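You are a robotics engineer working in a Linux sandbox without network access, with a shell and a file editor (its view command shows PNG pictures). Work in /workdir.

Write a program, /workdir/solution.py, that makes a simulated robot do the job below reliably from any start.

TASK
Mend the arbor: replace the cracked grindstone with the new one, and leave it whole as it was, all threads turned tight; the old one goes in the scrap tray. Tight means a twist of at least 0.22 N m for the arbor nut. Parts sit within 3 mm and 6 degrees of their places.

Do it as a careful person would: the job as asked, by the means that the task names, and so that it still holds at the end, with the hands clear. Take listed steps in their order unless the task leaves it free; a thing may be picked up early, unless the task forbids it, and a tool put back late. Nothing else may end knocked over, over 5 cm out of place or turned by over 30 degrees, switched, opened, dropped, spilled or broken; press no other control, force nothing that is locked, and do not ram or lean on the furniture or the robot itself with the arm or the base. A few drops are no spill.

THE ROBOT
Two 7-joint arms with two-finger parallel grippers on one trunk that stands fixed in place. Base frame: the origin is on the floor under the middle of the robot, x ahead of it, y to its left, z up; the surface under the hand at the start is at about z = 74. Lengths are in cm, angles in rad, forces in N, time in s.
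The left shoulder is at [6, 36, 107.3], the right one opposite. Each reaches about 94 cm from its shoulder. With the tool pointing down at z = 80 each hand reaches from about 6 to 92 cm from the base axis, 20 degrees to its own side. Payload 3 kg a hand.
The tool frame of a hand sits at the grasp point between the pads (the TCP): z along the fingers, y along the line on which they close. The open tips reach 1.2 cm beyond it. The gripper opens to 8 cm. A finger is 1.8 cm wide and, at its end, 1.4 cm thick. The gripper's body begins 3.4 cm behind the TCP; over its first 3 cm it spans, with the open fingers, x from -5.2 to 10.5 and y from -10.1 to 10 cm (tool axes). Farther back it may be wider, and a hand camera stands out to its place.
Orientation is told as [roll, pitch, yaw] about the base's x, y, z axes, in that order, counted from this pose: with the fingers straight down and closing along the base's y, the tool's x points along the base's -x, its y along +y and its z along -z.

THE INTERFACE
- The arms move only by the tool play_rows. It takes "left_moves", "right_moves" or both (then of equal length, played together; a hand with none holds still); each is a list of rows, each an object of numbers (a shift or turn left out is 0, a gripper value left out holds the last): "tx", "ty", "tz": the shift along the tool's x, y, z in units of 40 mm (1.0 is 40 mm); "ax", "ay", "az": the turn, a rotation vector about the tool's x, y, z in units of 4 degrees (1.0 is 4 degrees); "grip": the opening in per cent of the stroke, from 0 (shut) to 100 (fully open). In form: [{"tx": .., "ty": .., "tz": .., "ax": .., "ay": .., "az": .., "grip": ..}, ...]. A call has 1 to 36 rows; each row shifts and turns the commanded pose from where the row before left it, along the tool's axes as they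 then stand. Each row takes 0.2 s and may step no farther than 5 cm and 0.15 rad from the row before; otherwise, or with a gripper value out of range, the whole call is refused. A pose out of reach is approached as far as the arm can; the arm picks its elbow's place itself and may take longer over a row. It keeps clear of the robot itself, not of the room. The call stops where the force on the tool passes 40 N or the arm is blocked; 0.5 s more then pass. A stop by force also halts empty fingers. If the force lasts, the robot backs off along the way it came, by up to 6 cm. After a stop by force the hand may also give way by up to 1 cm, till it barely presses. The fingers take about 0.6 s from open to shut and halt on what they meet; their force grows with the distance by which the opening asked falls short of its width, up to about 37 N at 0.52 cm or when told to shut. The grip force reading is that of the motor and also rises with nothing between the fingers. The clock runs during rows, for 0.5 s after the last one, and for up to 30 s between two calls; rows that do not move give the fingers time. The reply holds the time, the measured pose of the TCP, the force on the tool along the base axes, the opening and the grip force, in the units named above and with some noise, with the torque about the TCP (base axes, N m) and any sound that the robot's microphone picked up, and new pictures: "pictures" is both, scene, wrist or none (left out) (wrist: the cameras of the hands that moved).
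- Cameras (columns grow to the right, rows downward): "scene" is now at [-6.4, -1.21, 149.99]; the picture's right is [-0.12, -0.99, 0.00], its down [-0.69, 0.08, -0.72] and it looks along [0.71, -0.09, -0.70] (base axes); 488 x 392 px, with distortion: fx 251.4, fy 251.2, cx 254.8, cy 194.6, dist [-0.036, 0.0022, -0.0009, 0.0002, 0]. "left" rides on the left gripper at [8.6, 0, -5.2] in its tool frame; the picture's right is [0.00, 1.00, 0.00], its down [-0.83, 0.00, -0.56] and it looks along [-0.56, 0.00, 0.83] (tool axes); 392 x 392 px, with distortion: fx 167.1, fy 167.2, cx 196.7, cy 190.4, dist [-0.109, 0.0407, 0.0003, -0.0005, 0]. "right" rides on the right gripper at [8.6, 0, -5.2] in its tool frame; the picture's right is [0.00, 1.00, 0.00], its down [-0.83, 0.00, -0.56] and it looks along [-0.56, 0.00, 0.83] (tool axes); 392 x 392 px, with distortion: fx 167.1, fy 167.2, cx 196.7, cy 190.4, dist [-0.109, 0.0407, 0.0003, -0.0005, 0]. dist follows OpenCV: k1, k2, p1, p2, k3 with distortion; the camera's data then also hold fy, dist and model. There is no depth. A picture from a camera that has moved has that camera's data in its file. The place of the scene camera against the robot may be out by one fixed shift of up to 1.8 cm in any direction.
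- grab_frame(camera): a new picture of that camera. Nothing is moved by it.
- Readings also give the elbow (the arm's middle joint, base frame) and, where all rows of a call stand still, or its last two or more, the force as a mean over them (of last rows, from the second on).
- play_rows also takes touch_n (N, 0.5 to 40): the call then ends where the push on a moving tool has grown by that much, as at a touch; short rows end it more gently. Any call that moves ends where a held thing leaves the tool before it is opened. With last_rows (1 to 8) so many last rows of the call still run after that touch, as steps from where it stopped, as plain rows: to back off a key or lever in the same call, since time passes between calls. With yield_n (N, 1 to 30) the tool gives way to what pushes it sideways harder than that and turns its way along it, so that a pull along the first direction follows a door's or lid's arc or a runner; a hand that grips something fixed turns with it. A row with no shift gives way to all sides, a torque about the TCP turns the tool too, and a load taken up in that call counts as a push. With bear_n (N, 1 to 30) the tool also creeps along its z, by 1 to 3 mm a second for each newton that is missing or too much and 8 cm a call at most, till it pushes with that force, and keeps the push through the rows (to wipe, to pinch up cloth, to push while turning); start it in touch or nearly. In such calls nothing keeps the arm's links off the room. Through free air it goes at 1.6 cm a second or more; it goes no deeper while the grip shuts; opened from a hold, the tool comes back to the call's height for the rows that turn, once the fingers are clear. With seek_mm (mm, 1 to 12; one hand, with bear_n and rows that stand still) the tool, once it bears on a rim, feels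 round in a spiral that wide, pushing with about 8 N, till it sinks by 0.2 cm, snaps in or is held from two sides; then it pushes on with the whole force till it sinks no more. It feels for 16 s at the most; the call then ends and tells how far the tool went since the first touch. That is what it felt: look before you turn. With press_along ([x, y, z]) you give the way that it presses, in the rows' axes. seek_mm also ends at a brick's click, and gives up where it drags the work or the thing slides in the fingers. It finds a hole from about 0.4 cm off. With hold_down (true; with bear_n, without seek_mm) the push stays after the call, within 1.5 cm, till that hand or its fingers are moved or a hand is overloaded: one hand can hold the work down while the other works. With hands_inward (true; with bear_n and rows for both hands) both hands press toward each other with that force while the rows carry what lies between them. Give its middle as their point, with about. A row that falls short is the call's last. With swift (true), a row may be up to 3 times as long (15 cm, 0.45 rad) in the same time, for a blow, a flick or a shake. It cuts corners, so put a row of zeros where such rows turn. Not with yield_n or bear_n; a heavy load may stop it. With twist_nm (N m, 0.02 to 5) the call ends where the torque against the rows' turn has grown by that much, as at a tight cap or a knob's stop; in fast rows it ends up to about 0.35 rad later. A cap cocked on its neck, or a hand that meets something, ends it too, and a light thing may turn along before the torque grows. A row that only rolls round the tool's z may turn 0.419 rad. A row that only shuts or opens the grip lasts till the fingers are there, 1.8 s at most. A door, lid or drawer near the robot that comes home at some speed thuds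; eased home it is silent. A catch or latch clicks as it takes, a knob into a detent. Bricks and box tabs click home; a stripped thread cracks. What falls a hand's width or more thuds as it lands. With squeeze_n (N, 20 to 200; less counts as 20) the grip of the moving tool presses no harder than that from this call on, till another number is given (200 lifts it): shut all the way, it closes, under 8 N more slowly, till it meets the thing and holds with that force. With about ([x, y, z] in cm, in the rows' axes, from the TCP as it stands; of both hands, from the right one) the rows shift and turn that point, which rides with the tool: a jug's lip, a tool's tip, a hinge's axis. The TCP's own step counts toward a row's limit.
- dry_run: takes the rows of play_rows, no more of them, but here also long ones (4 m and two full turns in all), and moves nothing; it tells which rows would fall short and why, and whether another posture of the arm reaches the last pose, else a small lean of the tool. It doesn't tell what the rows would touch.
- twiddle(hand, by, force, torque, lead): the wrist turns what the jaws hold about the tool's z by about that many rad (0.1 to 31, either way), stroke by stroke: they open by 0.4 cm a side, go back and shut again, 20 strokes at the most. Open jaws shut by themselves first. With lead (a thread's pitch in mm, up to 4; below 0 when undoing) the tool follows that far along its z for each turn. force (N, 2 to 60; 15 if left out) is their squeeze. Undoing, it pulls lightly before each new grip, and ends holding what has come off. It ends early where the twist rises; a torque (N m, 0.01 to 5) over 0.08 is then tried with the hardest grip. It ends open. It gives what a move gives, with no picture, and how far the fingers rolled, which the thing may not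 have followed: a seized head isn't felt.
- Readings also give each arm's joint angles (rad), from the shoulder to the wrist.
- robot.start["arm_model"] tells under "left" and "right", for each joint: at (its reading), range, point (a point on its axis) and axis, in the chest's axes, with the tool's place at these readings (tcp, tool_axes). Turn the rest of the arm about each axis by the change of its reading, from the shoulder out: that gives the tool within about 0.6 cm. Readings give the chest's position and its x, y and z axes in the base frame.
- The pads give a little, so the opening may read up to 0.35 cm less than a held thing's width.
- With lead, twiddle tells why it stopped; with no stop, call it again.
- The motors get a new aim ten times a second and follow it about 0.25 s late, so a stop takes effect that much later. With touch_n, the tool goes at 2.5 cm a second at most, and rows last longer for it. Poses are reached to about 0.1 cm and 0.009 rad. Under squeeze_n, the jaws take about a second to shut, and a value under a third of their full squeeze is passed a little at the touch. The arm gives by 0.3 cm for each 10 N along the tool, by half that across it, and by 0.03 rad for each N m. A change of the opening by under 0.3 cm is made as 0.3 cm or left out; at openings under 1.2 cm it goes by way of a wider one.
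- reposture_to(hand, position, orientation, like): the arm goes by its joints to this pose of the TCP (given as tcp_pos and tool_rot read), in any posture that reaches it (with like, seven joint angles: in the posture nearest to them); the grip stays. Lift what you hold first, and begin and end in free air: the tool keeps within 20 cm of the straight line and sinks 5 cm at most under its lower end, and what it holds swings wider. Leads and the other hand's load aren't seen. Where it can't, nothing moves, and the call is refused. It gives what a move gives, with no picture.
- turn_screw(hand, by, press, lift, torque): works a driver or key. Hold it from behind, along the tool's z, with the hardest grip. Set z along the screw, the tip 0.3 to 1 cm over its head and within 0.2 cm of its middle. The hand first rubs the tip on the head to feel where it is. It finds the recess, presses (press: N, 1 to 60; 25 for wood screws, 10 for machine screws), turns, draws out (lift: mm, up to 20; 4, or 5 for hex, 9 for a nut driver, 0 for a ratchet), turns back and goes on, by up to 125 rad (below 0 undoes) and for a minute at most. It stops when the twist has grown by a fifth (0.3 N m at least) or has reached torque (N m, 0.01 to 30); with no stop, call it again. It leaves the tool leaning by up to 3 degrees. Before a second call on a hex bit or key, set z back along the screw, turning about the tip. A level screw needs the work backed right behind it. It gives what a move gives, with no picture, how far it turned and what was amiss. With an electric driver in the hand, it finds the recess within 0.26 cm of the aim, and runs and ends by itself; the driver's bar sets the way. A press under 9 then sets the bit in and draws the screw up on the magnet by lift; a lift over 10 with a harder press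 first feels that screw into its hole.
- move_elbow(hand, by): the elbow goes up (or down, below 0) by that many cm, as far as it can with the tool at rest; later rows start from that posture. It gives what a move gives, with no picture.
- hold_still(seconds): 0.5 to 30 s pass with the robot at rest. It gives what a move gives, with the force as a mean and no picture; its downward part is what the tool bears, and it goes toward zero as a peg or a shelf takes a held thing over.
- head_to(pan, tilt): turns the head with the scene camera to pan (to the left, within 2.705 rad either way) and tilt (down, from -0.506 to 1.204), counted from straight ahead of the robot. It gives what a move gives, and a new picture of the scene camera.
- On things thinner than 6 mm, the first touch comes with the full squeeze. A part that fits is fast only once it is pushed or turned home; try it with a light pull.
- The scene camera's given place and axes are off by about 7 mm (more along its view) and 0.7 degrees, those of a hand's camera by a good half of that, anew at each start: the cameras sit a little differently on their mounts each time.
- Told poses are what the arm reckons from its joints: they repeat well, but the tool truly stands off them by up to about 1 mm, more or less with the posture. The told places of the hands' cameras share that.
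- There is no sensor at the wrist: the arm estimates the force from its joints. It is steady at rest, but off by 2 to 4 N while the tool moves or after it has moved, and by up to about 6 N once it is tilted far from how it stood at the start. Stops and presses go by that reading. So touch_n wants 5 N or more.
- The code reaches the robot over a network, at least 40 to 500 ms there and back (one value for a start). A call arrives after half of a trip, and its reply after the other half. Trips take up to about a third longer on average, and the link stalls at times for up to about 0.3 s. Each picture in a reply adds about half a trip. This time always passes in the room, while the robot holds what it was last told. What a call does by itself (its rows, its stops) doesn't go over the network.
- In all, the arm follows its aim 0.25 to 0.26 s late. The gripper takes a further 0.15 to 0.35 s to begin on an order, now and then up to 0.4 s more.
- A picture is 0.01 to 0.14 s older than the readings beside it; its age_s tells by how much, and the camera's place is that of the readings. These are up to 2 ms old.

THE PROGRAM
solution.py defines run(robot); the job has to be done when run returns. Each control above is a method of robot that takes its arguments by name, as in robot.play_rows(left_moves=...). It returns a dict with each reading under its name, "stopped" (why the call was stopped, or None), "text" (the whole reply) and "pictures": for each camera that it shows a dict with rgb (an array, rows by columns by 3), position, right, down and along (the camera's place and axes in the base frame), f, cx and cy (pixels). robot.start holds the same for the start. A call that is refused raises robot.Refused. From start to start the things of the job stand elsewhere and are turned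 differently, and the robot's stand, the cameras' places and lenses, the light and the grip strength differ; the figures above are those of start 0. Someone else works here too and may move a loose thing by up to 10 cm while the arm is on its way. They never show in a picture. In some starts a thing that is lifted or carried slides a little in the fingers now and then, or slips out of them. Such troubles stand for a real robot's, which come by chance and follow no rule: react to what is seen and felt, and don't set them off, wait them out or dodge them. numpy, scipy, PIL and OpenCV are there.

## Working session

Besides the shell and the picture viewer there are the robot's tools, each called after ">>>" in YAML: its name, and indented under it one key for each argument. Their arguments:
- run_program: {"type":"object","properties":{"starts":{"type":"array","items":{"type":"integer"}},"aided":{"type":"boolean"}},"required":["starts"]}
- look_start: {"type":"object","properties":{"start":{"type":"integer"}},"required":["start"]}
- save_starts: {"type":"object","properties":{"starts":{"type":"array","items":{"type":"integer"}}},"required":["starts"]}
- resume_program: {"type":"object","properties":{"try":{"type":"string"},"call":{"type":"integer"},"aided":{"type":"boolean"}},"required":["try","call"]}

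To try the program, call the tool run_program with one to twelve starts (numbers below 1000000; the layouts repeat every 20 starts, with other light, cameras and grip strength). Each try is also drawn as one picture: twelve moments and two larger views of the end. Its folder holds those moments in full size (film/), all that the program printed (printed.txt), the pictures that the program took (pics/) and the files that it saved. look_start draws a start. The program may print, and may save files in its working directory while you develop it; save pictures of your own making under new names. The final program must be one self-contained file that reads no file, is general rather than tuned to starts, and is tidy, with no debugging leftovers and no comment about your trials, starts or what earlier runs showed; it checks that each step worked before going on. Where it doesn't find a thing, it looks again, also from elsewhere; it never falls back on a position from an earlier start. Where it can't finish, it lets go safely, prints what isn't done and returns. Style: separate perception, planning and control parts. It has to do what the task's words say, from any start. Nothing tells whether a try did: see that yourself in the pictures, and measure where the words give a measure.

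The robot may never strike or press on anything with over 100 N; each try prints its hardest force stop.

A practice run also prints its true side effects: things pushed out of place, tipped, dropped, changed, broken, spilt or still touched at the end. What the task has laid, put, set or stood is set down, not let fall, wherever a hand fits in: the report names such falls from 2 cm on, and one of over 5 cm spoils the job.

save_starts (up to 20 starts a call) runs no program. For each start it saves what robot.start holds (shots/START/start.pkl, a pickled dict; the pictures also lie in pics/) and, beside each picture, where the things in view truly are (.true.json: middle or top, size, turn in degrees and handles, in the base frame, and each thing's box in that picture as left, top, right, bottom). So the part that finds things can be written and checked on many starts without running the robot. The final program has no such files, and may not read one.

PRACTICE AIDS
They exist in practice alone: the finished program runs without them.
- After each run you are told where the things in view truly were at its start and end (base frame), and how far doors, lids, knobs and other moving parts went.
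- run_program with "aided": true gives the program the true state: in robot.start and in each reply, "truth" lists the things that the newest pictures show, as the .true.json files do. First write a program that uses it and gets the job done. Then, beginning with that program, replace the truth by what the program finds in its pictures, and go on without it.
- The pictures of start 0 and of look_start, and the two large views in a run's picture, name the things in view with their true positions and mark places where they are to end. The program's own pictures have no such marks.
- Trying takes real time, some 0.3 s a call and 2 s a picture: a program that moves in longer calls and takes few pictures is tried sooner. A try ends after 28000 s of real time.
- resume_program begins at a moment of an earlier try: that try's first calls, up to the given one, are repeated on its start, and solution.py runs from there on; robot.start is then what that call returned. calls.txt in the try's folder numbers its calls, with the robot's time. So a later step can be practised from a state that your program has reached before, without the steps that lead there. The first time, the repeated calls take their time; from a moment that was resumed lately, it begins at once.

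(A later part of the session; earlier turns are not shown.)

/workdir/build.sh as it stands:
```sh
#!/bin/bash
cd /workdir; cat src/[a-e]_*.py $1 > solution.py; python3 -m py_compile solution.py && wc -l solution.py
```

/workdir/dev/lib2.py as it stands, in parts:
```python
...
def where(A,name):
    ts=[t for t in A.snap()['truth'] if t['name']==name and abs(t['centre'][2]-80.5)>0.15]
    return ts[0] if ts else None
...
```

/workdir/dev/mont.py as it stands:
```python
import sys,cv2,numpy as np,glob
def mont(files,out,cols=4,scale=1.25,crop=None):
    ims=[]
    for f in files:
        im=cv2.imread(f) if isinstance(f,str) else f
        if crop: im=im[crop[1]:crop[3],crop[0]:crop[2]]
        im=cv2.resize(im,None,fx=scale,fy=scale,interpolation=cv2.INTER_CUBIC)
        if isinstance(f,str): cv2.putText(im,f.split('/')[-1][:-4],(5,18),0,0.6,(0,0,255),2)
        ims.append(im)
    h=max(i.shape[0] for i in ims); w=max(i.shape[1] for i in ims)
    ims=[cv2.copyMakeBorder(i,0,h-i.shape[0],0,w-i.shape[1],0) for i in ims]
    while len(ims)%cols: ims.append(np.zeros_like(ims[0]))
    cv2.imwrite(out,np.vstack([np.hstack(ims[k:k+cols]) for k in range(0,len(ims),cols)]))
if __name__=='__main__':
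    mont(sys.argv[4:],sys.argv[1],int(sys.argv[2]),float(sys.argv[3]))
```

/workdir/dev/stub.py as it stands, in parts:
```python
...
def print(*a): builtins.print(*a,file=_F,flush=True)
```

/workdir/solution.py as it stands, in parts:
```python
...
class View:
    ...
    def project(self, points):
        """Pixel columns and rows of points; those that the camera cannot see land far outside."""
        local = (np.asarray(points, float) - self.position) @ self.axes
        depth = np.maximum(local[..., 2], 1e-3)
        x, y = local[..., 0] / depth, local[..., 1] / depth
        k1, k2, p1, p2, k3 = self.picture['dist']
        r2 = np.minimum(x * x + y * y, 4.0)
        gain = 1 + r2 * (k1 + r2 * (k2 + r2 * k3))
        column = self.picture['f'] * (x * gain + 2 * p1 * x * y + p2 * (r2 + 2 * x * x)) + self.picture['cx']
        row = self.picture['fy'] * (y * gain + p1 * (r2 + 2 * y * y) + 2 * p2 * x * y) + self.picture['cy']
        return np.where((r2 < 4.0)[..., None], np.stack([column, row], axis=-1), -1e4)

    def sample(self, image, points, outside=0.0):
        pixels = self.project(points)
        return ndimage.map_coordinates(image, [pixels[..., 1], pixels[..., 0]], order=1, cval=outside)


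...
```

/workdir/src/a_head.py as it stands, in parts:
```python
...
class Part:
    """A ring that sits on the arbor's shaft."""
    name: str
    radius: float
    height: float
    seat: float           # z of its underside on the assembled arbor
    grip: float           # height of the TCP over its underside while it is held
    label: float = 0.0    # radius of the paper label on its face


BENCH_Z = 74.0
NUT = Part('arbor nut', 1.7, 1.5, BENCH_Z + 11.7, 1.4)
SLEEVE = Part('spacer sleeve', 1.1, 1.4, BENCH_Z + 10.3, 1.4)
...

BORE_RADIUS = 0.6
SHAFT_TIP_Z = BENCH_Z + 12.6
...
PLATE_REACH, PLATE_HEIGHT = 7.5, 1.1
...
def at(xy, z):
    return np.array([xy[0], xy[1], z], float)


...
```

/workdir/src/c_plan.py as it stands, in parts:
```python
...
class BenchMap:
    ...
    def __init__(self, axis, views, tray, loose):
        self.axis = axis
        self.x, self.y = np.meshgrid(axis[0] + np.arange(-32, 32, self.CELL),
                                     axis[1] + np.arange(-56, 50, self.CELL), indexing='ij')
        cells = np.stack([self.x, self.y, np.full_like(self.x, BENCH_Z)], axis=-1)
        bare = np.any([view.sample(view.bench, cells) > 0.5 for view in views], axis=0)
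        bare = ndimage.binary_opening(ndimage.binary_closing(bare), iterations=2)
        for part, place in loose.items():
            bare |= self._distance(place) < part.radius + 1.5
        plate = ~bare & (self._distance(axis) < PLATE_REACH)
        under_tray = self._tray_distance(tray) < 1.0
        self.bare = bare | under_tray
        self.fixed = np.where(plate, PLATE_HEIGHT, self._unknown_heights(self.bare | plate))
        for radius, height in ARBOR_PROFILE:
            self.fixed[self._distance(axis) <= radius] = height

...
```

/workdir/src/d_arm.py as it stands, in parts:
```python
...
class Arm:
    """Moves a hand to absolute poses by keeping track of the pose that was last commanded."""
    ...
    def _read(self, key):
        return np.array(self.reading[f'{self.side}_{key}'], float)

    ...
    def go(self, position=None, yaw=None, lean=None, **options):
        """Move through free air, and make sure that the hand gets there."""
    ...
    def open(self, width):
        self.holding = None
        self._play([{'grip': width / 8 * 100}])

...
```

View /workdir/view/m.png

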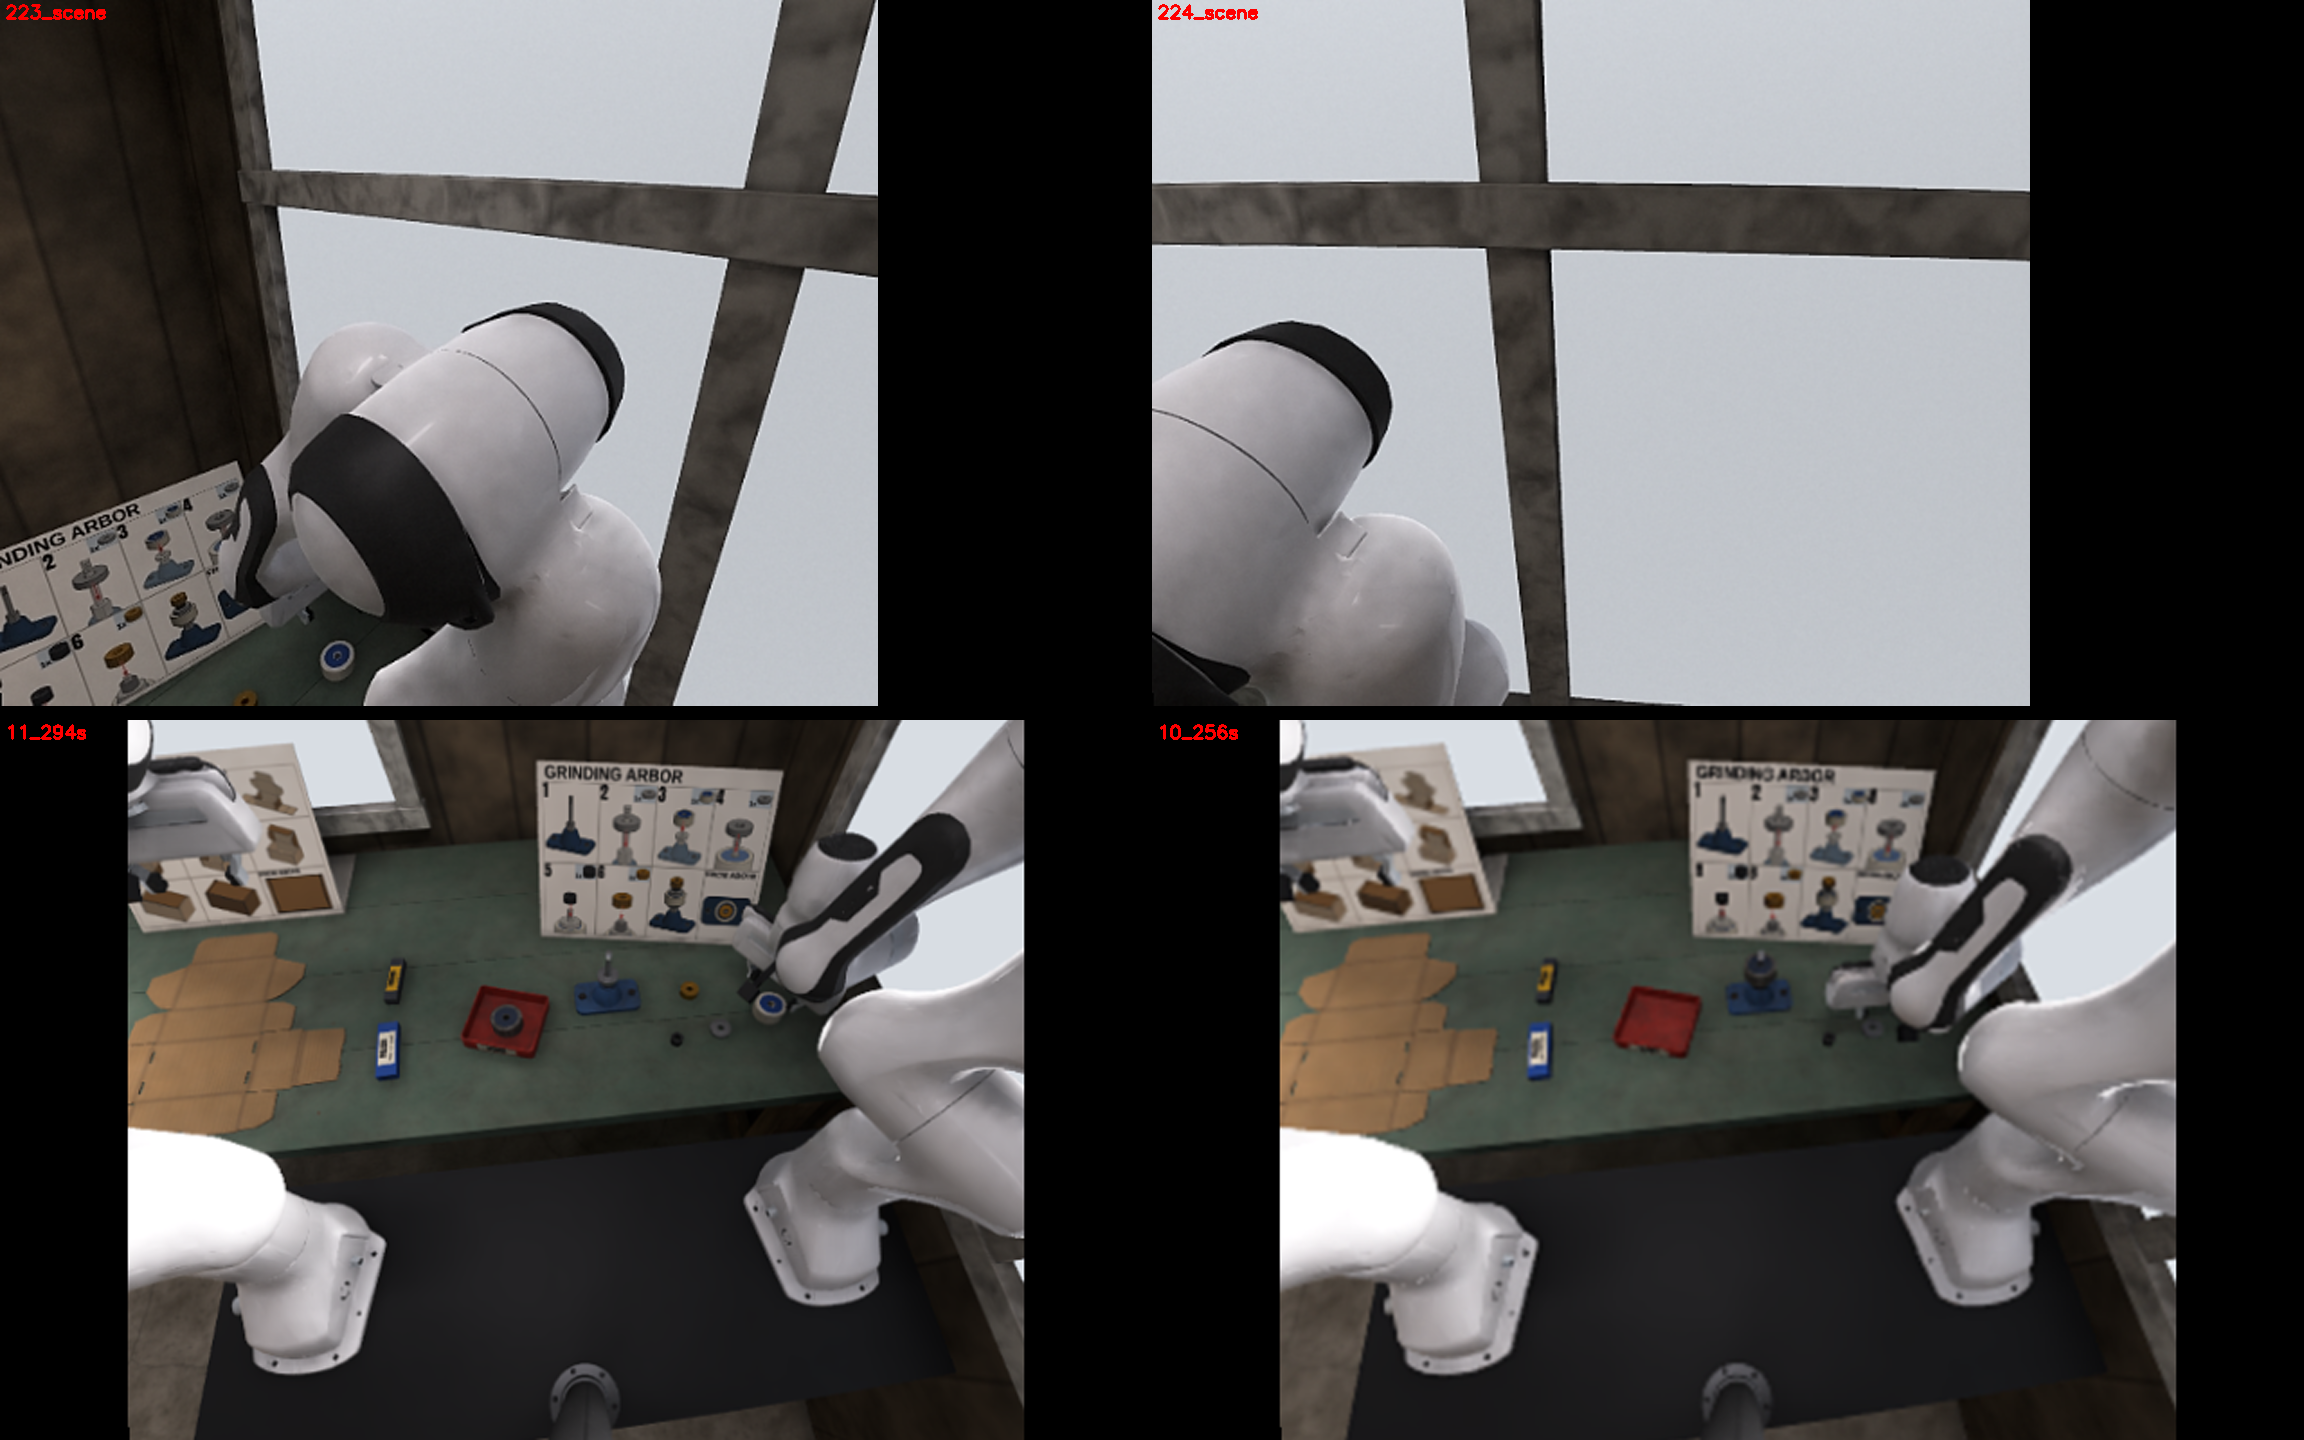

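```bash
cd /workdir; cat > dev/t1.py <<'E'

def run(robot):
    A=Arm(robot,'right')
    def s(tag): print(tag,A.reading['t'],A.position,A.reading['right_tool_rot'],A.reading['right_joint angles'],A.reading['right_elbow'],A.reading['stopped'],[x for x in A.reading['text'].split('\n') if not x.startswith(('t:','left','right_','chest','head','right joints'))])
    def sq():
        j=A._read('joint angles'); az=np.arctan2(A.aim[1]+36,A.aim[0]-6)
        A.reading=robot.reposture_to(hand='right',position=list(map(float,A.aim)),orientation=[0,0,float(A.yaw)],like=list(map(float,[az,j[1],0,j[3],0,j[5],az-A.yaw]))); s('sq')
    s('start'); sq()
    A.go((40.1,-40.2,90.6),-1.0,step=2); s('above'); sq()
    A.go((40.1,-40.2,82)); s('82')
    A.go((40.1,-40.2,78)); s('78')
    A.go((40.1,-40.2,90.6)); s('up')
    A.go((46.5,-11,90.6),0); s('axis'); sq()
    for k in range(6): A.go(yaw=-1,turn=0.3); A.go(yaw=1.2); s('yaw')
    A.go((35.6,-22,90.6),0,step=2); s('park'); A.go((35.6,-22,78)); s('down'); A.go((35.6,-22,90.6)); s('up')
    A.go((46.5,-11,90.6),0); s('axis')
E
./build.sh dev/t1.py
```

```text
586 solution.py
```

>>> resume_program:
  try: "018_start5"
  call: 168

```text
start 5: the program ran to its end; ended at 347 s after 25 calls; force stops 0; side effects: none; picture: runs/020_start5/film.png
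truly, at the start (base frame, cm): new grindstone middle [40.1, -40.2, 75.2], turned -126.0 degrees; steel flange middle [46.5, -11.0, 83.8], turned -90.0 degrees; spacer sleeve middle [46.5, -11.0, 85.0], turned -90.0 degrees; arbor nut middle [46.5, -11.0, 86.4], turned -90.0 degrees; cracked grindstone middle [46.5, -11.0, 82.1], turned -90.0 degrees; arbor tray top [42.3, 7.6, 74.4], turned -108.0 degrees; leaflet middle [69.1, -22.0, 87.3], turned -100.0 degrees; scrap tray middle [42.3, 7.6, 75.5], turned -108.0 degrees; dressing stick middle [54.5, 28.5, 74.8], turned -4.0 degrees
truly, at the end (base frame, cm): steel flange middle [46.5, -11.0, 80.5], turned -90.0 degrees; new grindstone middle [40.1, -40.2, 75.2], turned -126.0 degrees; steel flange middle [37.1, -30.4, 74.4], turned -90.0 degrees; spacer sleeve middle [35.6, -22.1, 74.7], turned -90.0 degrees; arbor nut middle [45.9, -26.5, 74.7], turned -65.0 degrees; cracked grindstone middle [42.3, 7.5, 75.6], turned -67.0 degrees; arbor tray top [42.3, 7.6, 74.4], turned -108.0 degrees; scrap tray middle [42.3, 7.6, 75.5], turned -108.0 degrees; leaflet middle [69.1, -22.0, 87.3], turned -100.0 degrees; brown mailer right inner wall middle [39.8, 40.6, 74.1], turned to 0.0 degrees (shut 90.0, open 0.0); brown mailer right wall top middle [39.8, 44.5, 74.1], turned to 0.0 degrees (shut 90.0, open 0.0); polish bar middle [39.0, 28.5, 74.8], turned 3.0 degrees; brown mailer right outer wall middle [39.8, 48.5, 74.1], turned to -0.0 degrees (shut 90.0, open 0.0); brown mailer right back ear middle [49.2, 49.9, 74.1], turned to 0.0 degrees (shut 90.0, open 0.0); dressing stick middle [54.5, 28.5, 74.8], turned -4.0 degrees; brown mailer right front ear middle [30.3, 49.9, 74.1], turned to -0.0 degrees (shut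 90.0, open 0.0)
truly, parts that move: brown mailer right inner wall turns from 90 (shut) to 0 (open) degrees: 0 at the start, 0 to 0 on the way, 0 at the end; brown mailer right wall top turns from 90 (shut) to 0 (open) degrees: 0 at the start, 0 to 0 on the way, 0 at the end; brown mailer right outer wall turns from 90 (shut) to 0 (open) degrees: -0 at the start, -0 to -0 on the way, -0 at the end; brown mailer right back ear turns from 90 (shut) to 0 (open) degrees: 0 at the start, 0 to 0 on the way, 0 at the end; brown mailer right front ear turns from 90 (shut) to 0 (open) degrees: -0 at the start, -0 to -0 on the way, -0 at the end; brown mailer right lid wing turns from 90 (shut) to 0 (open) degrees: 0 at the start, 0 to 0 on the way, 0 at the end; brown mailer back wall turns from 90 (shut) to 0 (open) degrees: -0 at the start, -0 to -0 on the way, -0 at the end; brown mailer front wall turns from 90 (shut) to 0 (open) degrees: -0 at the start, -0 to -0 on the way, -0 at the end
0.59, 0.813, 0.077] [7.61, -15.6, 132.81] None []
sq 286.2 [42.24  7.49 90.64] [0.007, 0.0, 0.4] [0.878, 0.281, -0.003, 2.159, 0.01, 0.696, 0.468] [16.7, -23.19, 135.39] None []
above 291.6 [ 40.15 -40.21  90.7 ] [0.005, 0.002, -1.002] [0.237, -0.321, -0.419, 2.89, -0.237, 0.557, 1.042] [4.0, -39.9, 139.7] None []
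sq 293.1 [ 40.08 -40.22  90.59] [0.004, 0.0, -1.0] [-0.126, -0.298, 0.003, 2.897, 0.007, 0.539, 0.871] [4.6, -35.79, 139.9] None []
82 294.2 [ 40.11 -40.2   81.98] [0.004, 0.0, -1.0] [-0.126, 0.042, 0.003, 2.892, 0.012, 0.206, 0.867] [15.5, -37.2, 138.51] None []
78 295.2 [ 40.1  -40.22  77.98] [0.004, 0.0, -1.0] [-0.127, 0.215, 0.007, 2.862, 0.017, 0.063, 0.862] [20.69, -37.8, 136.43] None []
up 296.8 [ 40.03 -40.18  90.56] [0.004, 0.0, -1.0] [-0.12, -0.298, -0.003, 2.901, 0.002, 0.538, 0.876] [4.59, -35.9, 139.91] None []
axis 299.3 [ 46.51 -10.95  90.55] [-0.002, -0.002, 0.002] [0.267, 0.068, 0.284, 2.477, -0.038, 0.599, 0.581] [15.1, -31.09, 138.32] None []
sq 300.6 [ 46.51 -10.99  90.57] [0.001, -0.004, -0.002] [0.501, 0.065, 0.052, 2.478, -0.007, 0.595, 0.56] [14.81, -30.69, 138.29] None []
yaw 306.4 [ 46.52 -10.98  90.55] [-0.002, -0.003, 1.202] [0.421, 0.065, 0.131, 2.477, -0.014, 0.597, -0.641] [14.89, -30.81, 138.3] None []
yaw 312.9 [ 46.47 -11.01  90.55] [0.004, 0.0, 1.202] [0.389, 0.066, 0.161, 2.475, -0.014, 0.602, -0.641] [14.91, -30.9, 138.29] None []
yaw 319.5 [ 46.47 -11.01  90.58] [0.005, -0.002, 1.195] [0.363, 0.066, 0.187, 2.475, -0.014, 0.604, -0.635] [15.0, -30.9, 138.29] None []
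yaw 326.0 [ 46.49 -10.99  90.58] [0.002, -0.002, 1.194] [0.344, 0.066, 0.208, 2.477, -0.019, 0.6, -0.628] [14.99, -31.0, 138.31] None []
yaw 332.6 [ 46.5  -11.05  90.55] [0.0, -0.003, 1.191] [0.325, 0.066, 0.225, 2.478, -0.023, 0.597, -0.623] [14.99, -31.01, 138.28] None []
yaw 339.1 [ 46.48 -11.03  90.56] [0.003, -0.002, 1.189] [0.309, 0.068, 0.239, 2.475, -0.021, 0.602, -0.623] [15.01, -31.01, 138.29] None []
park 342.4 [ 35.61 -21.9   90.57] [-0.005, 0.007, 0.006] [0.272, -0.349, 0.208, 2.937, 0.127, 0.56, 0.353] [2.4, -35.2, 139.8] None []
down 344.0 [ 35.48 -22.02  78.04] [-0.007, 0.007, 0.005] [0.286, 0.192, 0.077, 2.899, -0.302, 0.063, 0.658] [19.42, -31.4, 136.7] None []
up 345.6 [ 35.63 -21.96  90.59] [-0.005, 0.005, 0.005] [0.197, -0.358, 0.293, 2.936, 0.187, 0.564, 0.311] [1.89, -34.39, 139.71] None []
axis 347.3 [ 46.53 -10.92  90.55] [-0.009, 0.007, 0.005] [0.162, 0.077, 0.387, 2.464, -0.056, 0.616, 0.59] [15.4, -31.3, 138.21] None []
```

```bash
cd /workdir; cat > dev/data.py <<'E'
import sys,glob,pickle,cv2,numpy as np,types
sys.path.insert(0,'/workdir/dev')
from mont import mont
S=types.ModuleType('S'); sys.modules['S']=S
exec(compile(''.join(open(f).read() for f in sorted(glob.glob('/workdir/src/[a-e]_*.py'))),'S','exec'),S.__dict__)
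def runs(pat='*'): return sorted(glob.glob(f'/workdir/runs/{pat}/log.pkl'))
def load(f):
    d=pickle.load(open(f,'rb'))
    for e in d['log']: e['pic']['rgb']=cv2.imdecode(e['pic']['rgb'],1)
    d['name']=f.split('/')[-2]
    return d
def things(e,name):
    return [t for t in e.get('truth') or [] if t['name']==name and not (name=='steel flange' and abs(t['centre'][2]-80.45)<0.12 and t['tilt']<1)]
PARTS={p.name:p for p in (S.NUT,S.SLEEVE,S.FLANGE,S.OLD_STONE,S.NEW_STONE)}
E
python3 - <<'E'
import sys; sys.path.insert(0,'/workdir/dev')
from data import *
ims=[]
for f in runs():
    d=load(f); e=d['log'][0]; p=e['pic']
    print(d['name'],len(d['log']),(e['axes'].T@(np.array(p['position'])-e['tcp'])).round(2),(e['axes'].T@np.array(p['along'])).round(3),p['f'],p['cx'],p['cy'],p['rgb'].shape)
    if d['name'][-2:] in ('t0','13','12','t9'):
        for part in ('new grindstone','steel flange','spacer sleeve','cracked grindstone'):
            es=[e for e in d['log'] if e['tag'] in('pick_up','set_down') and e['part']==part and not e['holding']]
            ims.append(es[-1]['pic']['rgb'][:,:,::-1].copy() if es else np.zeros((392,392,3),np.uint8))
        ims.append(d['log'][8]['pic']['rgb'][:,:,::-1].copy())
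mont(ims,'view/m.png',5,1.0)
E
```

```text
017_start1 50 [ 8.74 -0.   -5.08] [-0.564  0.001  0.826] 167.1 196.7 190.4 (392, 392, 3)
018_start0 83 [ 8.56 -0.06 -5.11] [-0.564  0.     0.826] 167.1 196.7 190.4 (392, 392, 3)
018_start12 50 [ 8.63  0.   -5.09] [-0.563  0.002  0.826] 167.1 196.7 190.4 (392, 392, 3)
018_start13 34 [ 8.62 -0.1  -4.99] [-0.56   0.     0.828] 167.1 196.7 190.4 (392, 392, 3)
018_start15 51 [ 8.69  0.06 -5.07] [-0.563  0.002  0.826] 167.1 196.7 190.4 (392, 392, 3)
018_start18 65 [ 8.68 -0.01 -5.1 ] [-0.564  0.001  0.826] 167.1 196.7 190.4 (392, 392, 3)
018_start4 50 [ 8.56  0.   -5.1 ] [-0.563  0.002  0.827] 167.1 196.7 190.4 (392, 392, 3)
018_start5 27 [ 8.55 -0.01 -5.12] [-0.562 -0.001  0.827] 167.1 196.7 190.4 (392, 392, 3)
018_start9 50 [ 8.68  0.01 -5.16] [-0.562  0.003  0.827] 167.1 196.7 190.4 (392, 392, 3)
```

View /workdir/view/m.png

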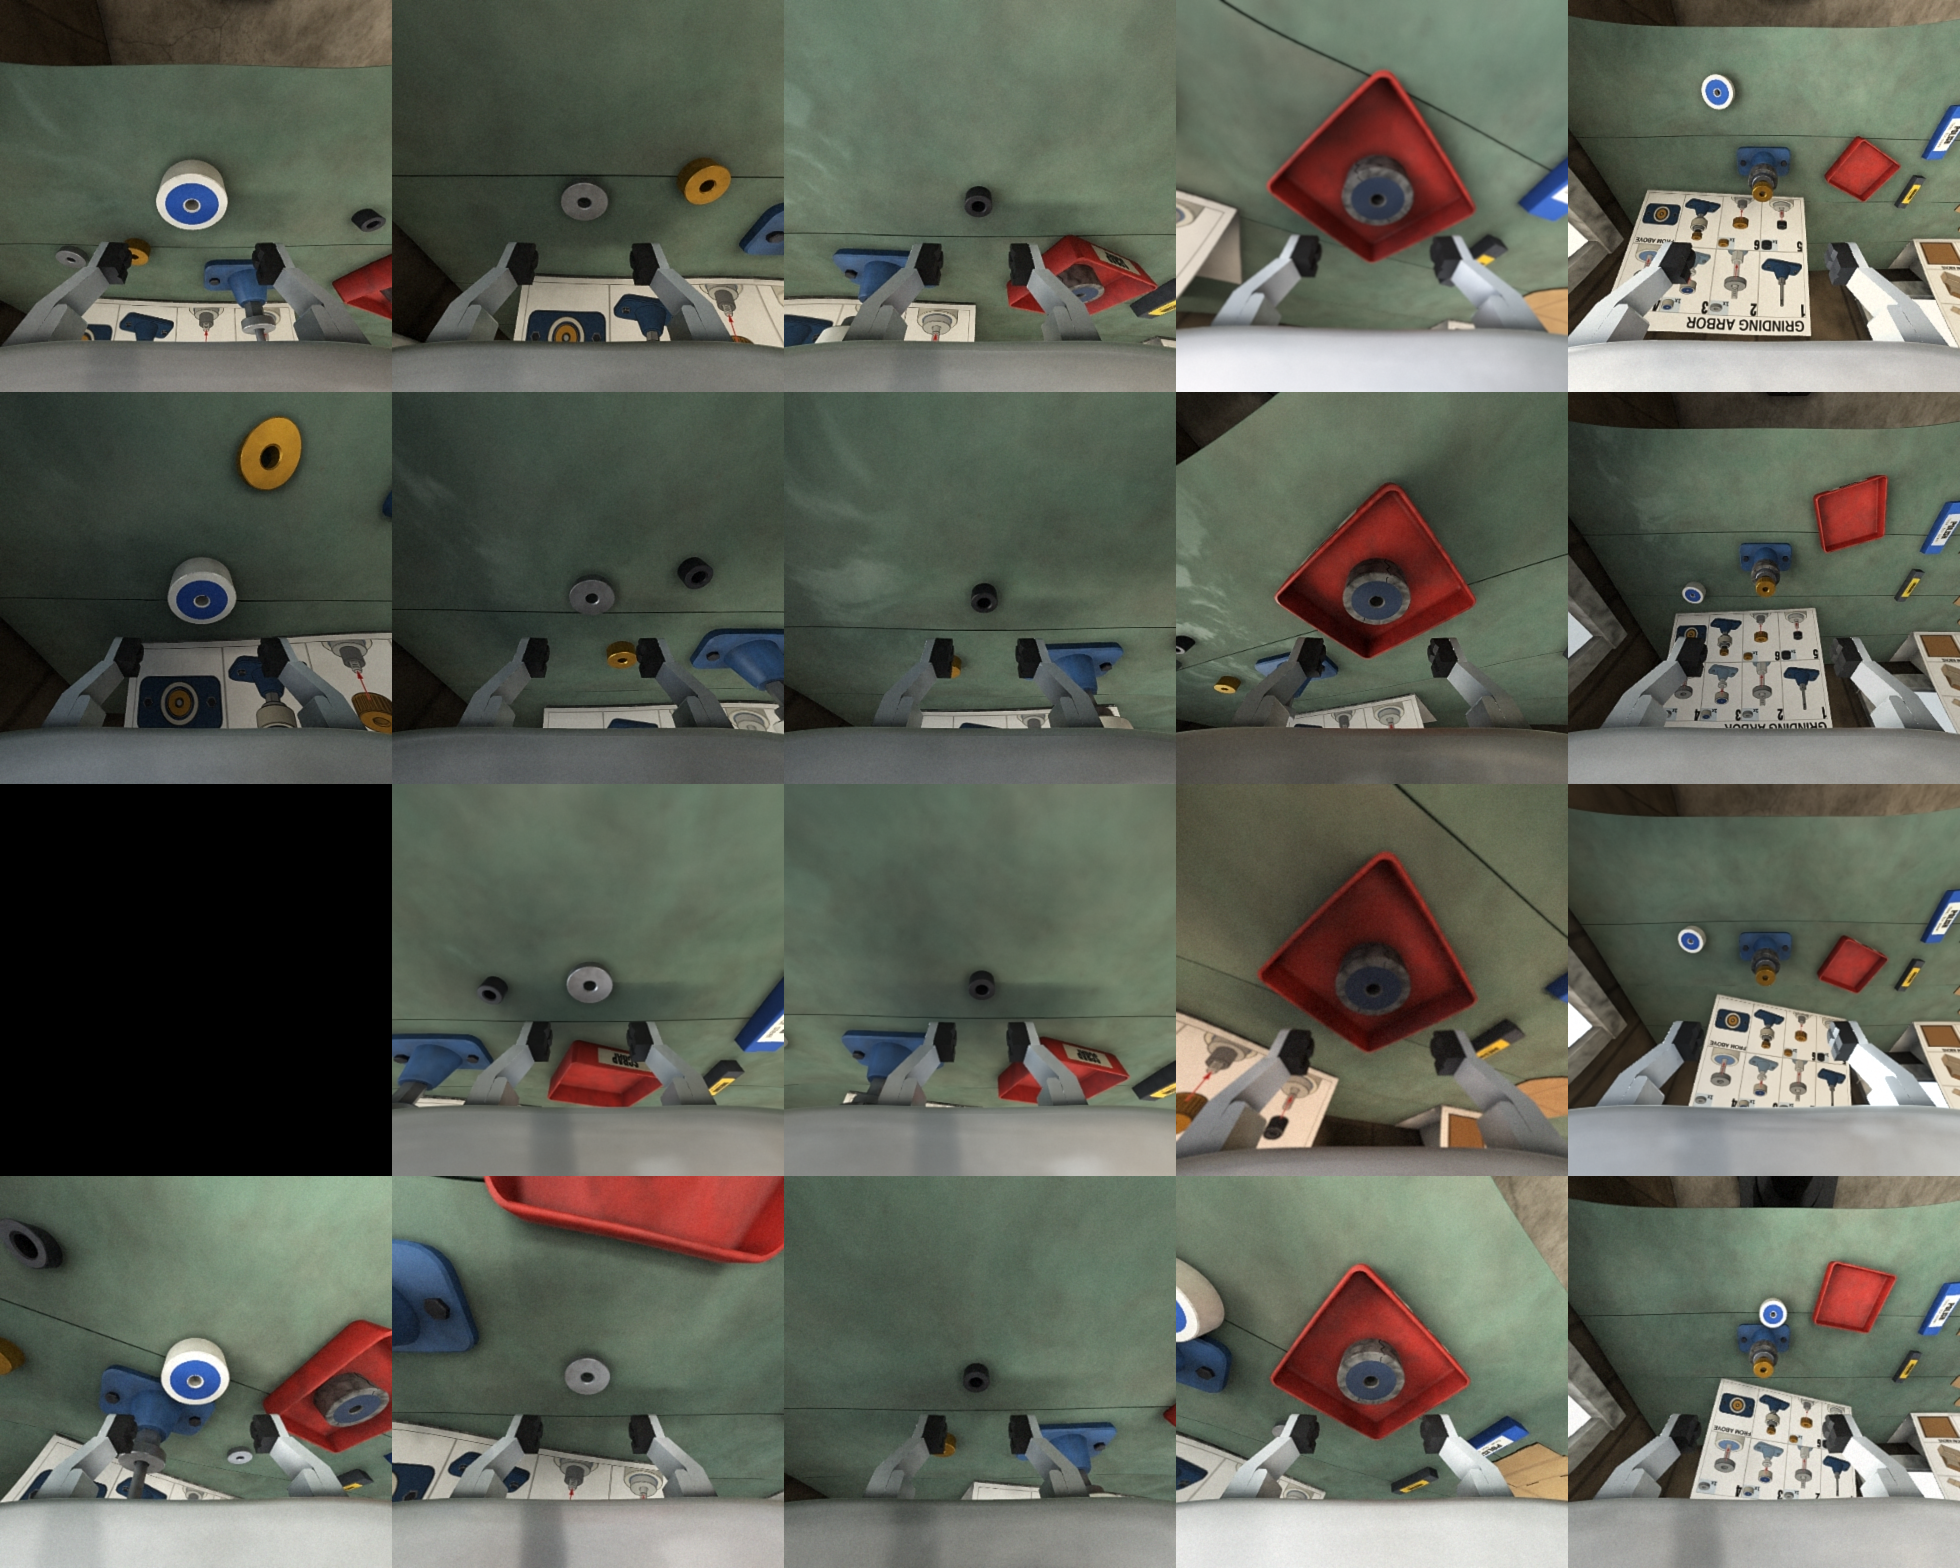

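```bash
cd /workdir; cat > src/b_percept.py <<'E'


# ======================================================================================================
# Perception
# ======================================================================================================

class View:
    """A picture with its camera's place, and its colours judged against the green of the bench."""

    def __init__(self, picture, mount=None):
        self.picture = picture
        self.remount(np.zeros(6) if mount is None else mount)
        rgb = picture['rgb'].astype(np.float32)
        self.tones = np.log(cv2.GaussianBlur(rgb, (0, 0), 0.6) + 12)
        log = np.log(cv2.GaussianBlur(rgb, (0, 0), 1.0) + 4)
        green = log[..., 1] - (log[..., 0] + log[..., 2]) / 2
        warm = (log[..., 0] - log[..., 2]) / 2
        likely_bench = (green > 0.07) & (np.abs(warm) < 0.2)
        if likely_bench.mean() > 0.02:
            green += 0.13 - np.median(green[likely_bench])
            warm -= np.median(warm[likely_bench])
        self.light = log.mean(axis=2)
        masks = {'bench': (green > 0.065) & (np.abs(warm) < 0.15),
                 'grey': (np.abs(green) < 0.075) & (np.abs(warm) < 0.2),
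                 'brass': (warm > 0.3) & (green > 0.08),
                 'blue': warm < -0.17,
                 'red': (warm > 0.2) & (green < -0.2)}
        masks['ground'] = masks['bench'] | masks['red']
        self.colours = {name: mask.astype(np.float32) for name, mask in masks.items()}

    def remount(self, mount):
        """Correct the camera's told place by a shift and a turn in its own axes."""
        axes = np.array([self.picture[key] for key in ('right', 'down', 'along')], float).T
        self.position = np.array(self.picture['position'], float) + axes @ mount[:3]
        self.axes = axes @ Rotation.from_rotvec(mount[3:]).as_matrix()

    def project(self, points):
        """Pixel columns and rows of points; those that the camera cannot see land far outside."""
        local = (np.asarray(points, float) - self.position) @ self.axes
        depth = np.maximum(local[..., 2], 1e-3)
        x, y = local[..., 0] / depth, local[..., 1] / depth
        k1, k2, p1, p2, k3 = self.picture['dist']
        r2 = np.minimum(x * x + y * y, 4.0)
        gain = 1 + r2 * (k1 + r2 * (k2 + r2 * k3))
        column = self.picture['f'] * (x * gain + 2 * p1 * x * y + p2 * (r2 + 2 * x * x)) + self.picture['cx']
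        row = self.picture['fy'] * (y * gain + p1 * (r2 + 2 * y * y) + 2 * p2 * x * y) + self.picture['cy']
        return np.where((r2 < 4.0)[..., None], np.stack([column, row], axis=-1), -1e4)

    def read(self, image, pixels):
        return ndimage.map_coordinates(image, [pixels[..., 1], pixels[..., 0]], order=1)

    def shows(self, colour, points):
        """1 where the points have that colour in the picture, else 0."""
        return self.read(self.colours[colour], self.project(points))

    def circle(self, centres, radius, count=24, far_rise=0.0):
        """Level circles round the centres, begun towards the camera; their far halves may be raised."""
        centres = np.asarray(centres, float)[..., None, :]
        angles = (np.arange(count) + 0.5) * 2 * np.pi / count
        towards = self.position - centres
        bearing = np.arctan2(towards[..., 1], towards[..., 0]) + angles
        rise = np.broadcast_to(far_rise * (np.cos(angles) < 0), bearing.shape)
        return centres + np.stack([radius * np.cos(bearing), radius * np.sin(bearing), rise], axis=-1)

    def edges(self, centres, radius, count=40):
        """How strong an edge the picture shows at each point of level circles, from 0 to 1."""
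        pixels = self.project(self.circle(centres, radius, count))
        along = np.roll(pixels, 1, axis=-2) - np.roll(pixels, -1, axis=-2)
        across = along[..., ::-1] * (1, -1) / (np.linalg.norm(along, axis=-1, keepdims=True) + 1e-9)
        steps = [self.read(tone, pixels + across) - self.read(tone, pixels - across)
                 for tone in np.moveaxis(self.tones, -1, 0)]
        step = np.linalg.norm(steps, axis=0)
        return step / (step + 0.3)


def grid(middle, half_widths, spacing):
    """Points round the middle, as far as the three half widths."""
    ticks = [np.arange(-round(half / spacing), round(half / spacing) + 1) * spacing for half in half_widths]
    return np.asarray(middle, float) + np.stack(np.meshgrid(*ticks, indexing='ij'), axis=-1)


def outline_match(view, part, places):
    """How well the rims of the part, lying flat at each of the places, fall on edges of the picture."""
    bevel = 0.035
    top = places + (0, 0, part.height - bevel)
    foot = view.edges(places + (0, 0, bevel), part.radius - bevel)
    rims = [view.edges(top, part.radius - bevel), foot[..., :9], foot[..., -9:], view.edges(top, BORE_RADIUS, 20)]
    if part.label:
        rims.append(view.edges(top + (0, 0, bevel), part.label))
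    return np.concatenate(rims, axis=-1).mean(axis=-1)


def colour_match(view, part, places):
    """How well the face of the part has its colours at each of the places, with bare ground round it."""
    top = places + (0, 0, part.height)
    surround = view.circle(places, part.radius + 0.6, 12, far_rise=part.height)
    rings = [view.circle(top, radius, 10) for radius, _ in part.face]
    match = np.minimum(view.shows('ground', surround).mean(axis=-1) / 0.8, 1.0)
    for ring, (_, colour) in zip(rings, part.face):
        if colour != 'black':
            match = match * view.shows(colour, ring).mean(axis=-1)
    contrast = (np.median(view.read(view.light, view.project(rings[0])), axis=-1)
                - np.median(view.read(view.light, view.project(surround)), axis=-1))
    return match * np.clip(1 + 5 * np.minimum(contrast - part.contrast[0], part.contrast[1] - contrast), 0, 1)


def fit_outline(view, part, guess, half_widths):
    """The place near the guess where the part's outline fits best, and how well."""
    place, spacing, half_widths = guess, 0.08, np.array(half_widths, float)
    for _ in range(3):
        places = grid(place, half_widths, spacing).reshape(-1, 3)
        match = outline_match(view, part, places)
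        place = places[np.argmax(match)]
        half_widths, spacing = np.minimum(half_widths, spacing), spacing / 3
    return place, float(match.max())


def peaks(scores, places, least, count):
    """The places of the highest local peaks of a map of scores."""
    smooth = ndimage.uniform_filter(scores, 3) + scores
    tops = (smooth == ndimage.maximum_filter(smooth, 9)) & (scores >= least)
    return places[tops][np.argsort(-smooth[tops])[:count]]


def find_part(view, part, near, radius):
    """Places within the radius where the part may lie flat, each with its score, the best first."""
    places = grid(near, (radius, radius, 0), 0.3)[:, :, 0]
    found = []
    for guess in peaks(colour_match(view, part, places), places, 0.3, 4):
        place, outline = fit_outline(view, part, guess, (0.7, 0.7, 0))
        found.append((outline, float(colour_match(view, part, place)), place))
    return sorted(found, key=lambda sighting: -sighting[0] * sighting[1])


def find_arbor(view):
    """Where a brass nut stands over a blue plate with bare bench round it, or None."""
    places = grid((60, 0, BENCH_Z), (40, 50, 0), 0.5)[:, :, 0]
    nut = view.shows('brass', view.circle(places + (0, 0, NUT.seat + 1.0 - BENCH_Z), 1.1, 8)).mean(axis=-1)
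    plate = view.shows('blue', view.circle(places + (0, 0, 1.0), 3.0, 16)).mean(axis=-1)
    bench = view.shows('bench', view.circle(places, PLATE_REACH + 0.5, 16)).mean(axis=-1)
    scores = nut * plate * bench
    best = np.unravel_index(np.argmax(scores), scores.shape)
    return places[best], scores[best]


def calibrate(views, part, guess):
    """How a hand's camera really sits, and where the part is, from views of it at several yaws."""
    mount, place = np.zeros(6), np.array(guess, float)
    middle = np.array([0, 0, part.height / 2])
    for half_width in (1.0, 0.5, 0.2):
        pixels = []
        for view in views:
            view.remount(mount)
            seen, _ = fit_outline(view, part, place, (half_width, half_width, 0))
            pixels.append(view.project(seen + middle))

        def misfit(unknowns):
            errors = []
            for view, pixel in zip(views, pixels):
                view.remount(unknowns[:6])
                errors.extend(view.project(at(unknowns[6:], place[2]) + middle) - pixel)
            return np.concatenate([errors, unknowns[:3] / 0.8, unknowns[3:6] / 0.016])

        fit = optimize.least_squares(misfit, [*mount, *place[:2]], loss='soft_l1', f_scale=0.5, x_scale='jac')
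        mount, place = fit.x[:6], at(fit.x[6:], place[2])
    return mount, place, np.abs(misfit(fit.x)[:-6])


@dataclass
class Tray:
    centre: np.ndarray
    yaw: float
E
python3 - <<'E'
import re
f='/workdir/src/a_head.py'; s=open(f).read()
s=s.replace("""    label: float = 0.0    # radius of the paper label on its face
""","""    face: tuple           # rings on its face, as radius and colour
    contrast: tuple       # bounds of the log brightness of the first ring against the ground
    label: float = 0.0    # radius of the paper label on its face
""")
a=s.index("NUT = Part"); b=s.index("BORE_RADIUS")
s=s[:a]+"""NUT = Part('arbor nut', 1.7, 1.5, BENCH_Z + 11.7, 1.4, ((1.15, 'brass'),), (-2.0, 2.0))
SLEEVE = Part('spacer sleeve', 1.1, 1.4, BENCH_Z + 10.3, 1.4, ((0.8, 'black'),), (-4.0, -0.4))
FLANGE = Part('steel flange', 1.9, 0.9, BENCH_Z + 9.4, 1.4, ((1.3, 'grey'),), (-0.8, 2.0))
OLD_STONE = Part('cracked grindstone', 2.8, 2.5, BENCH_Z + 6.9, 2.7, ((2.4, 'grey'), (1.3, 'blue')), (-2.0, 0.3), 1.95)
NEW_STONE = Part('new grindstone', 2.8, 2.5, BENCH_Z + 6.9, 2.7, ((2.4, 'grey'), (1.3, 'blue')), (0.5, 3.0), 1.95)

"""+s[b:]
open(f,'w').write(s)
f='/workdir/src/c_plan.py'; s=open(f).read()
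s=s.replace("view.sample(view.bench, cells)","view.shows('bench', cells)"); open(f,'w').write(s)
E
cat > dev/p1.py <<'E'
import sys; sys.path.insert(0,'/workdir/dev')
from data import *
import time,json
np.set_printoptions(suppress=True,precision=2,linewidth=200)
for s in range(20):
    st=pickle.load(open(f'/workdir/shots/{s}/start.pkl','rb'))
    T={t['name']:t for k in ('scene','right') for t in json.load(open(f'/workdir/shots/{s}/pics/000_{k}.true.json'))['things']}
    a=np.array((T.get('arbor nut') or T['cracked grindstone'])['centre'])
    o=[]
    for c in ('scene','right','left'):
        p,sc=S.find_arbor(S.View(st['pictures'][c])); o+=[c,(p-a)[:2],round(sc,2)]
    print(s,*o)
for f in runs():
    d=load(f); L=d['log']; V=[S.View(e['pic']) for e in L[:7]]
    g,sc=S.find_arbor(V[0]); t=time.time()
    m,p,err=S.calibrate(V,S.NUT,S.at(g,S.NUT.seat))
    print(d['name'],(g[:2]-d['axis']),round(sc,2),'mount',m[:3],np.degrees(m[3:]),'axis err',p[:2]-d['axis'],'res',err.max().round(2),err.mean().round(2),round(time.time()-t,1))
E
python3 dev/p1.py
```

```text
0 scene [1.  2.5] 0.81 right [-1. -1.] 0.86 left [-1.  1.] 0.88
1 scene [-0.5 -0.5] 0.88 right [-1.  -1.5] 0.88 left [-0.5 -0.5] 0.75
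2 scene [-3.5  0.5] 0.69 right [-1. -1.] 0.87 left [0.5 1. ] 0.48
3 scene [1.5 0.5] 0.88 right [-0.5 -0.5] 0.87 left [-1.   1.5] 0.83
4 scene [-1.5  1.5] 0.73 right [ 0.  -0.5] 0.77 left [0.5 0.5] 0.27
5 scene [-2.  2.] 0.82 right [ 0.  -1.5] 0.8 left [0. 0.] 0.54
6 scene [-0.5  1. ] 0.69 right [-0.5  0. ] 0.83 left [0.  0.5] 0.86
7 scene [-0.5  0.5] 0.69 right [-1.5 -1. ] 0.7 left [-1.   0.5] 0.6
8 scene [-2.   2.5] 0.63 right [-0.5  0. ] 0.81 left [-1.  1.] 0.75
9 scene [-3.5 -0.5] 0.68 right [-0.5 -1.5] 0.62 left [0.5 0. ] 0.55
10 scene [-0.5  1. ] 0.88 right [-1.5 -1. ] 0.84 left [-0.5  1. ] 0.71
11 scene [-0.5  1. ] 0.82 right [-1. -1.] 0.63 left [0.  0.5] 0.66
12 scene [-1.5  1. ] 0.87 right [-0.5 -0.5] 0.88 left [-0.5  0. ] 0.87
13 scene [-0.5  0. ] 0.85 right [-1.  -0.5] 0.77 left [-1.  -0.5] 0.77
14 scene [-0.5 -1. ] 0.71 right [-0.5  0. ] 0.56 left [-0.5  0.5] 0.66
15 scene [-2.   0.5] 0.81 right [-1.   0.5] 0.71 left [-0.5  1. ] 0.87
16 scene [-0.5  0. ] 0.9 right [-0.5 -0.5] 0.8 left [0.  0.5] 0.67
17 scene [-2.  2.] 0.77 right [-0.5 -0.5] 0.55 left [0.5 0.5] 0.6
18 scene [-1.5  0. ] 0.83 right [-1.  -1.5] 0.76 left [-0.5  0.5] 0.76
19 scene [-2.  1.] 0.73 right [-0.5 -0.5] 0.81 left [-1.  1.] 0.61
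017_start1 [-0.47 -0.52] 0.55 mount [-0.04 -0.11  0.13] [-0.3   0.76  0.13] axis err [-0.04 -0.02] res 0.32 0.13 0.3
018_start0 [-0.98 -0.41] 0.55 mount [0.24 0.12 0.29] [-0.34  0.33 -0.1 ] axis err [ 0.06 -0.08] res 0.33 0.13 0.3
018_start12 [-0.5   0.54] 0.56 mount [-0.37 -0.2  -0.31] [-0.09  0.41 -0.28] axis err [0.03 0.01] res 1.12 0.2 0.3
018_start13 [-0.51 -0.48] 0.58 mount [-0.04  0.26 -0.18] [-0.12  0.18 -0.06] axis err [-0.02 -0.07] res 0.45 0.14 0.3
018_start15 [-0.54 -0.01] 0.49 mount [-0.51 -0.12  0.22] [-0.2  -0.06  0.14] axis err [-0.05  0.07] res 0.24 0.1 0.3
018_start18 [-1.01 -0.04] 0.59 mount [ 0.29  0.3  -0.82] [-0.42  0.31 -0.08] axis err [-0.02 -0.01] res 0.35 0.13 0.3
018_start4 [ 0.   -0.49] 0.49 mount [ 0.26 -0.4   0.15] [-0.1   0.06 -0.25] axis err [ 0.09 -0.02] res 1.26 0.26 0.3
018_start5 [-0.48 -0.51] 0.57 mount [ 0.18 -0.13  0.26] [-0.04  0.08  0.19] axis err [ 0.06 -0.  ] res 0.3 0.06 0.3
018_start9 [-0.5  -0.51] 0.45 mount [ 0.18  0.13 -0.31] [-0.3   0.33 -0.07] axis err [-0.05  0.03] res 0.27 0.12 0.3
```

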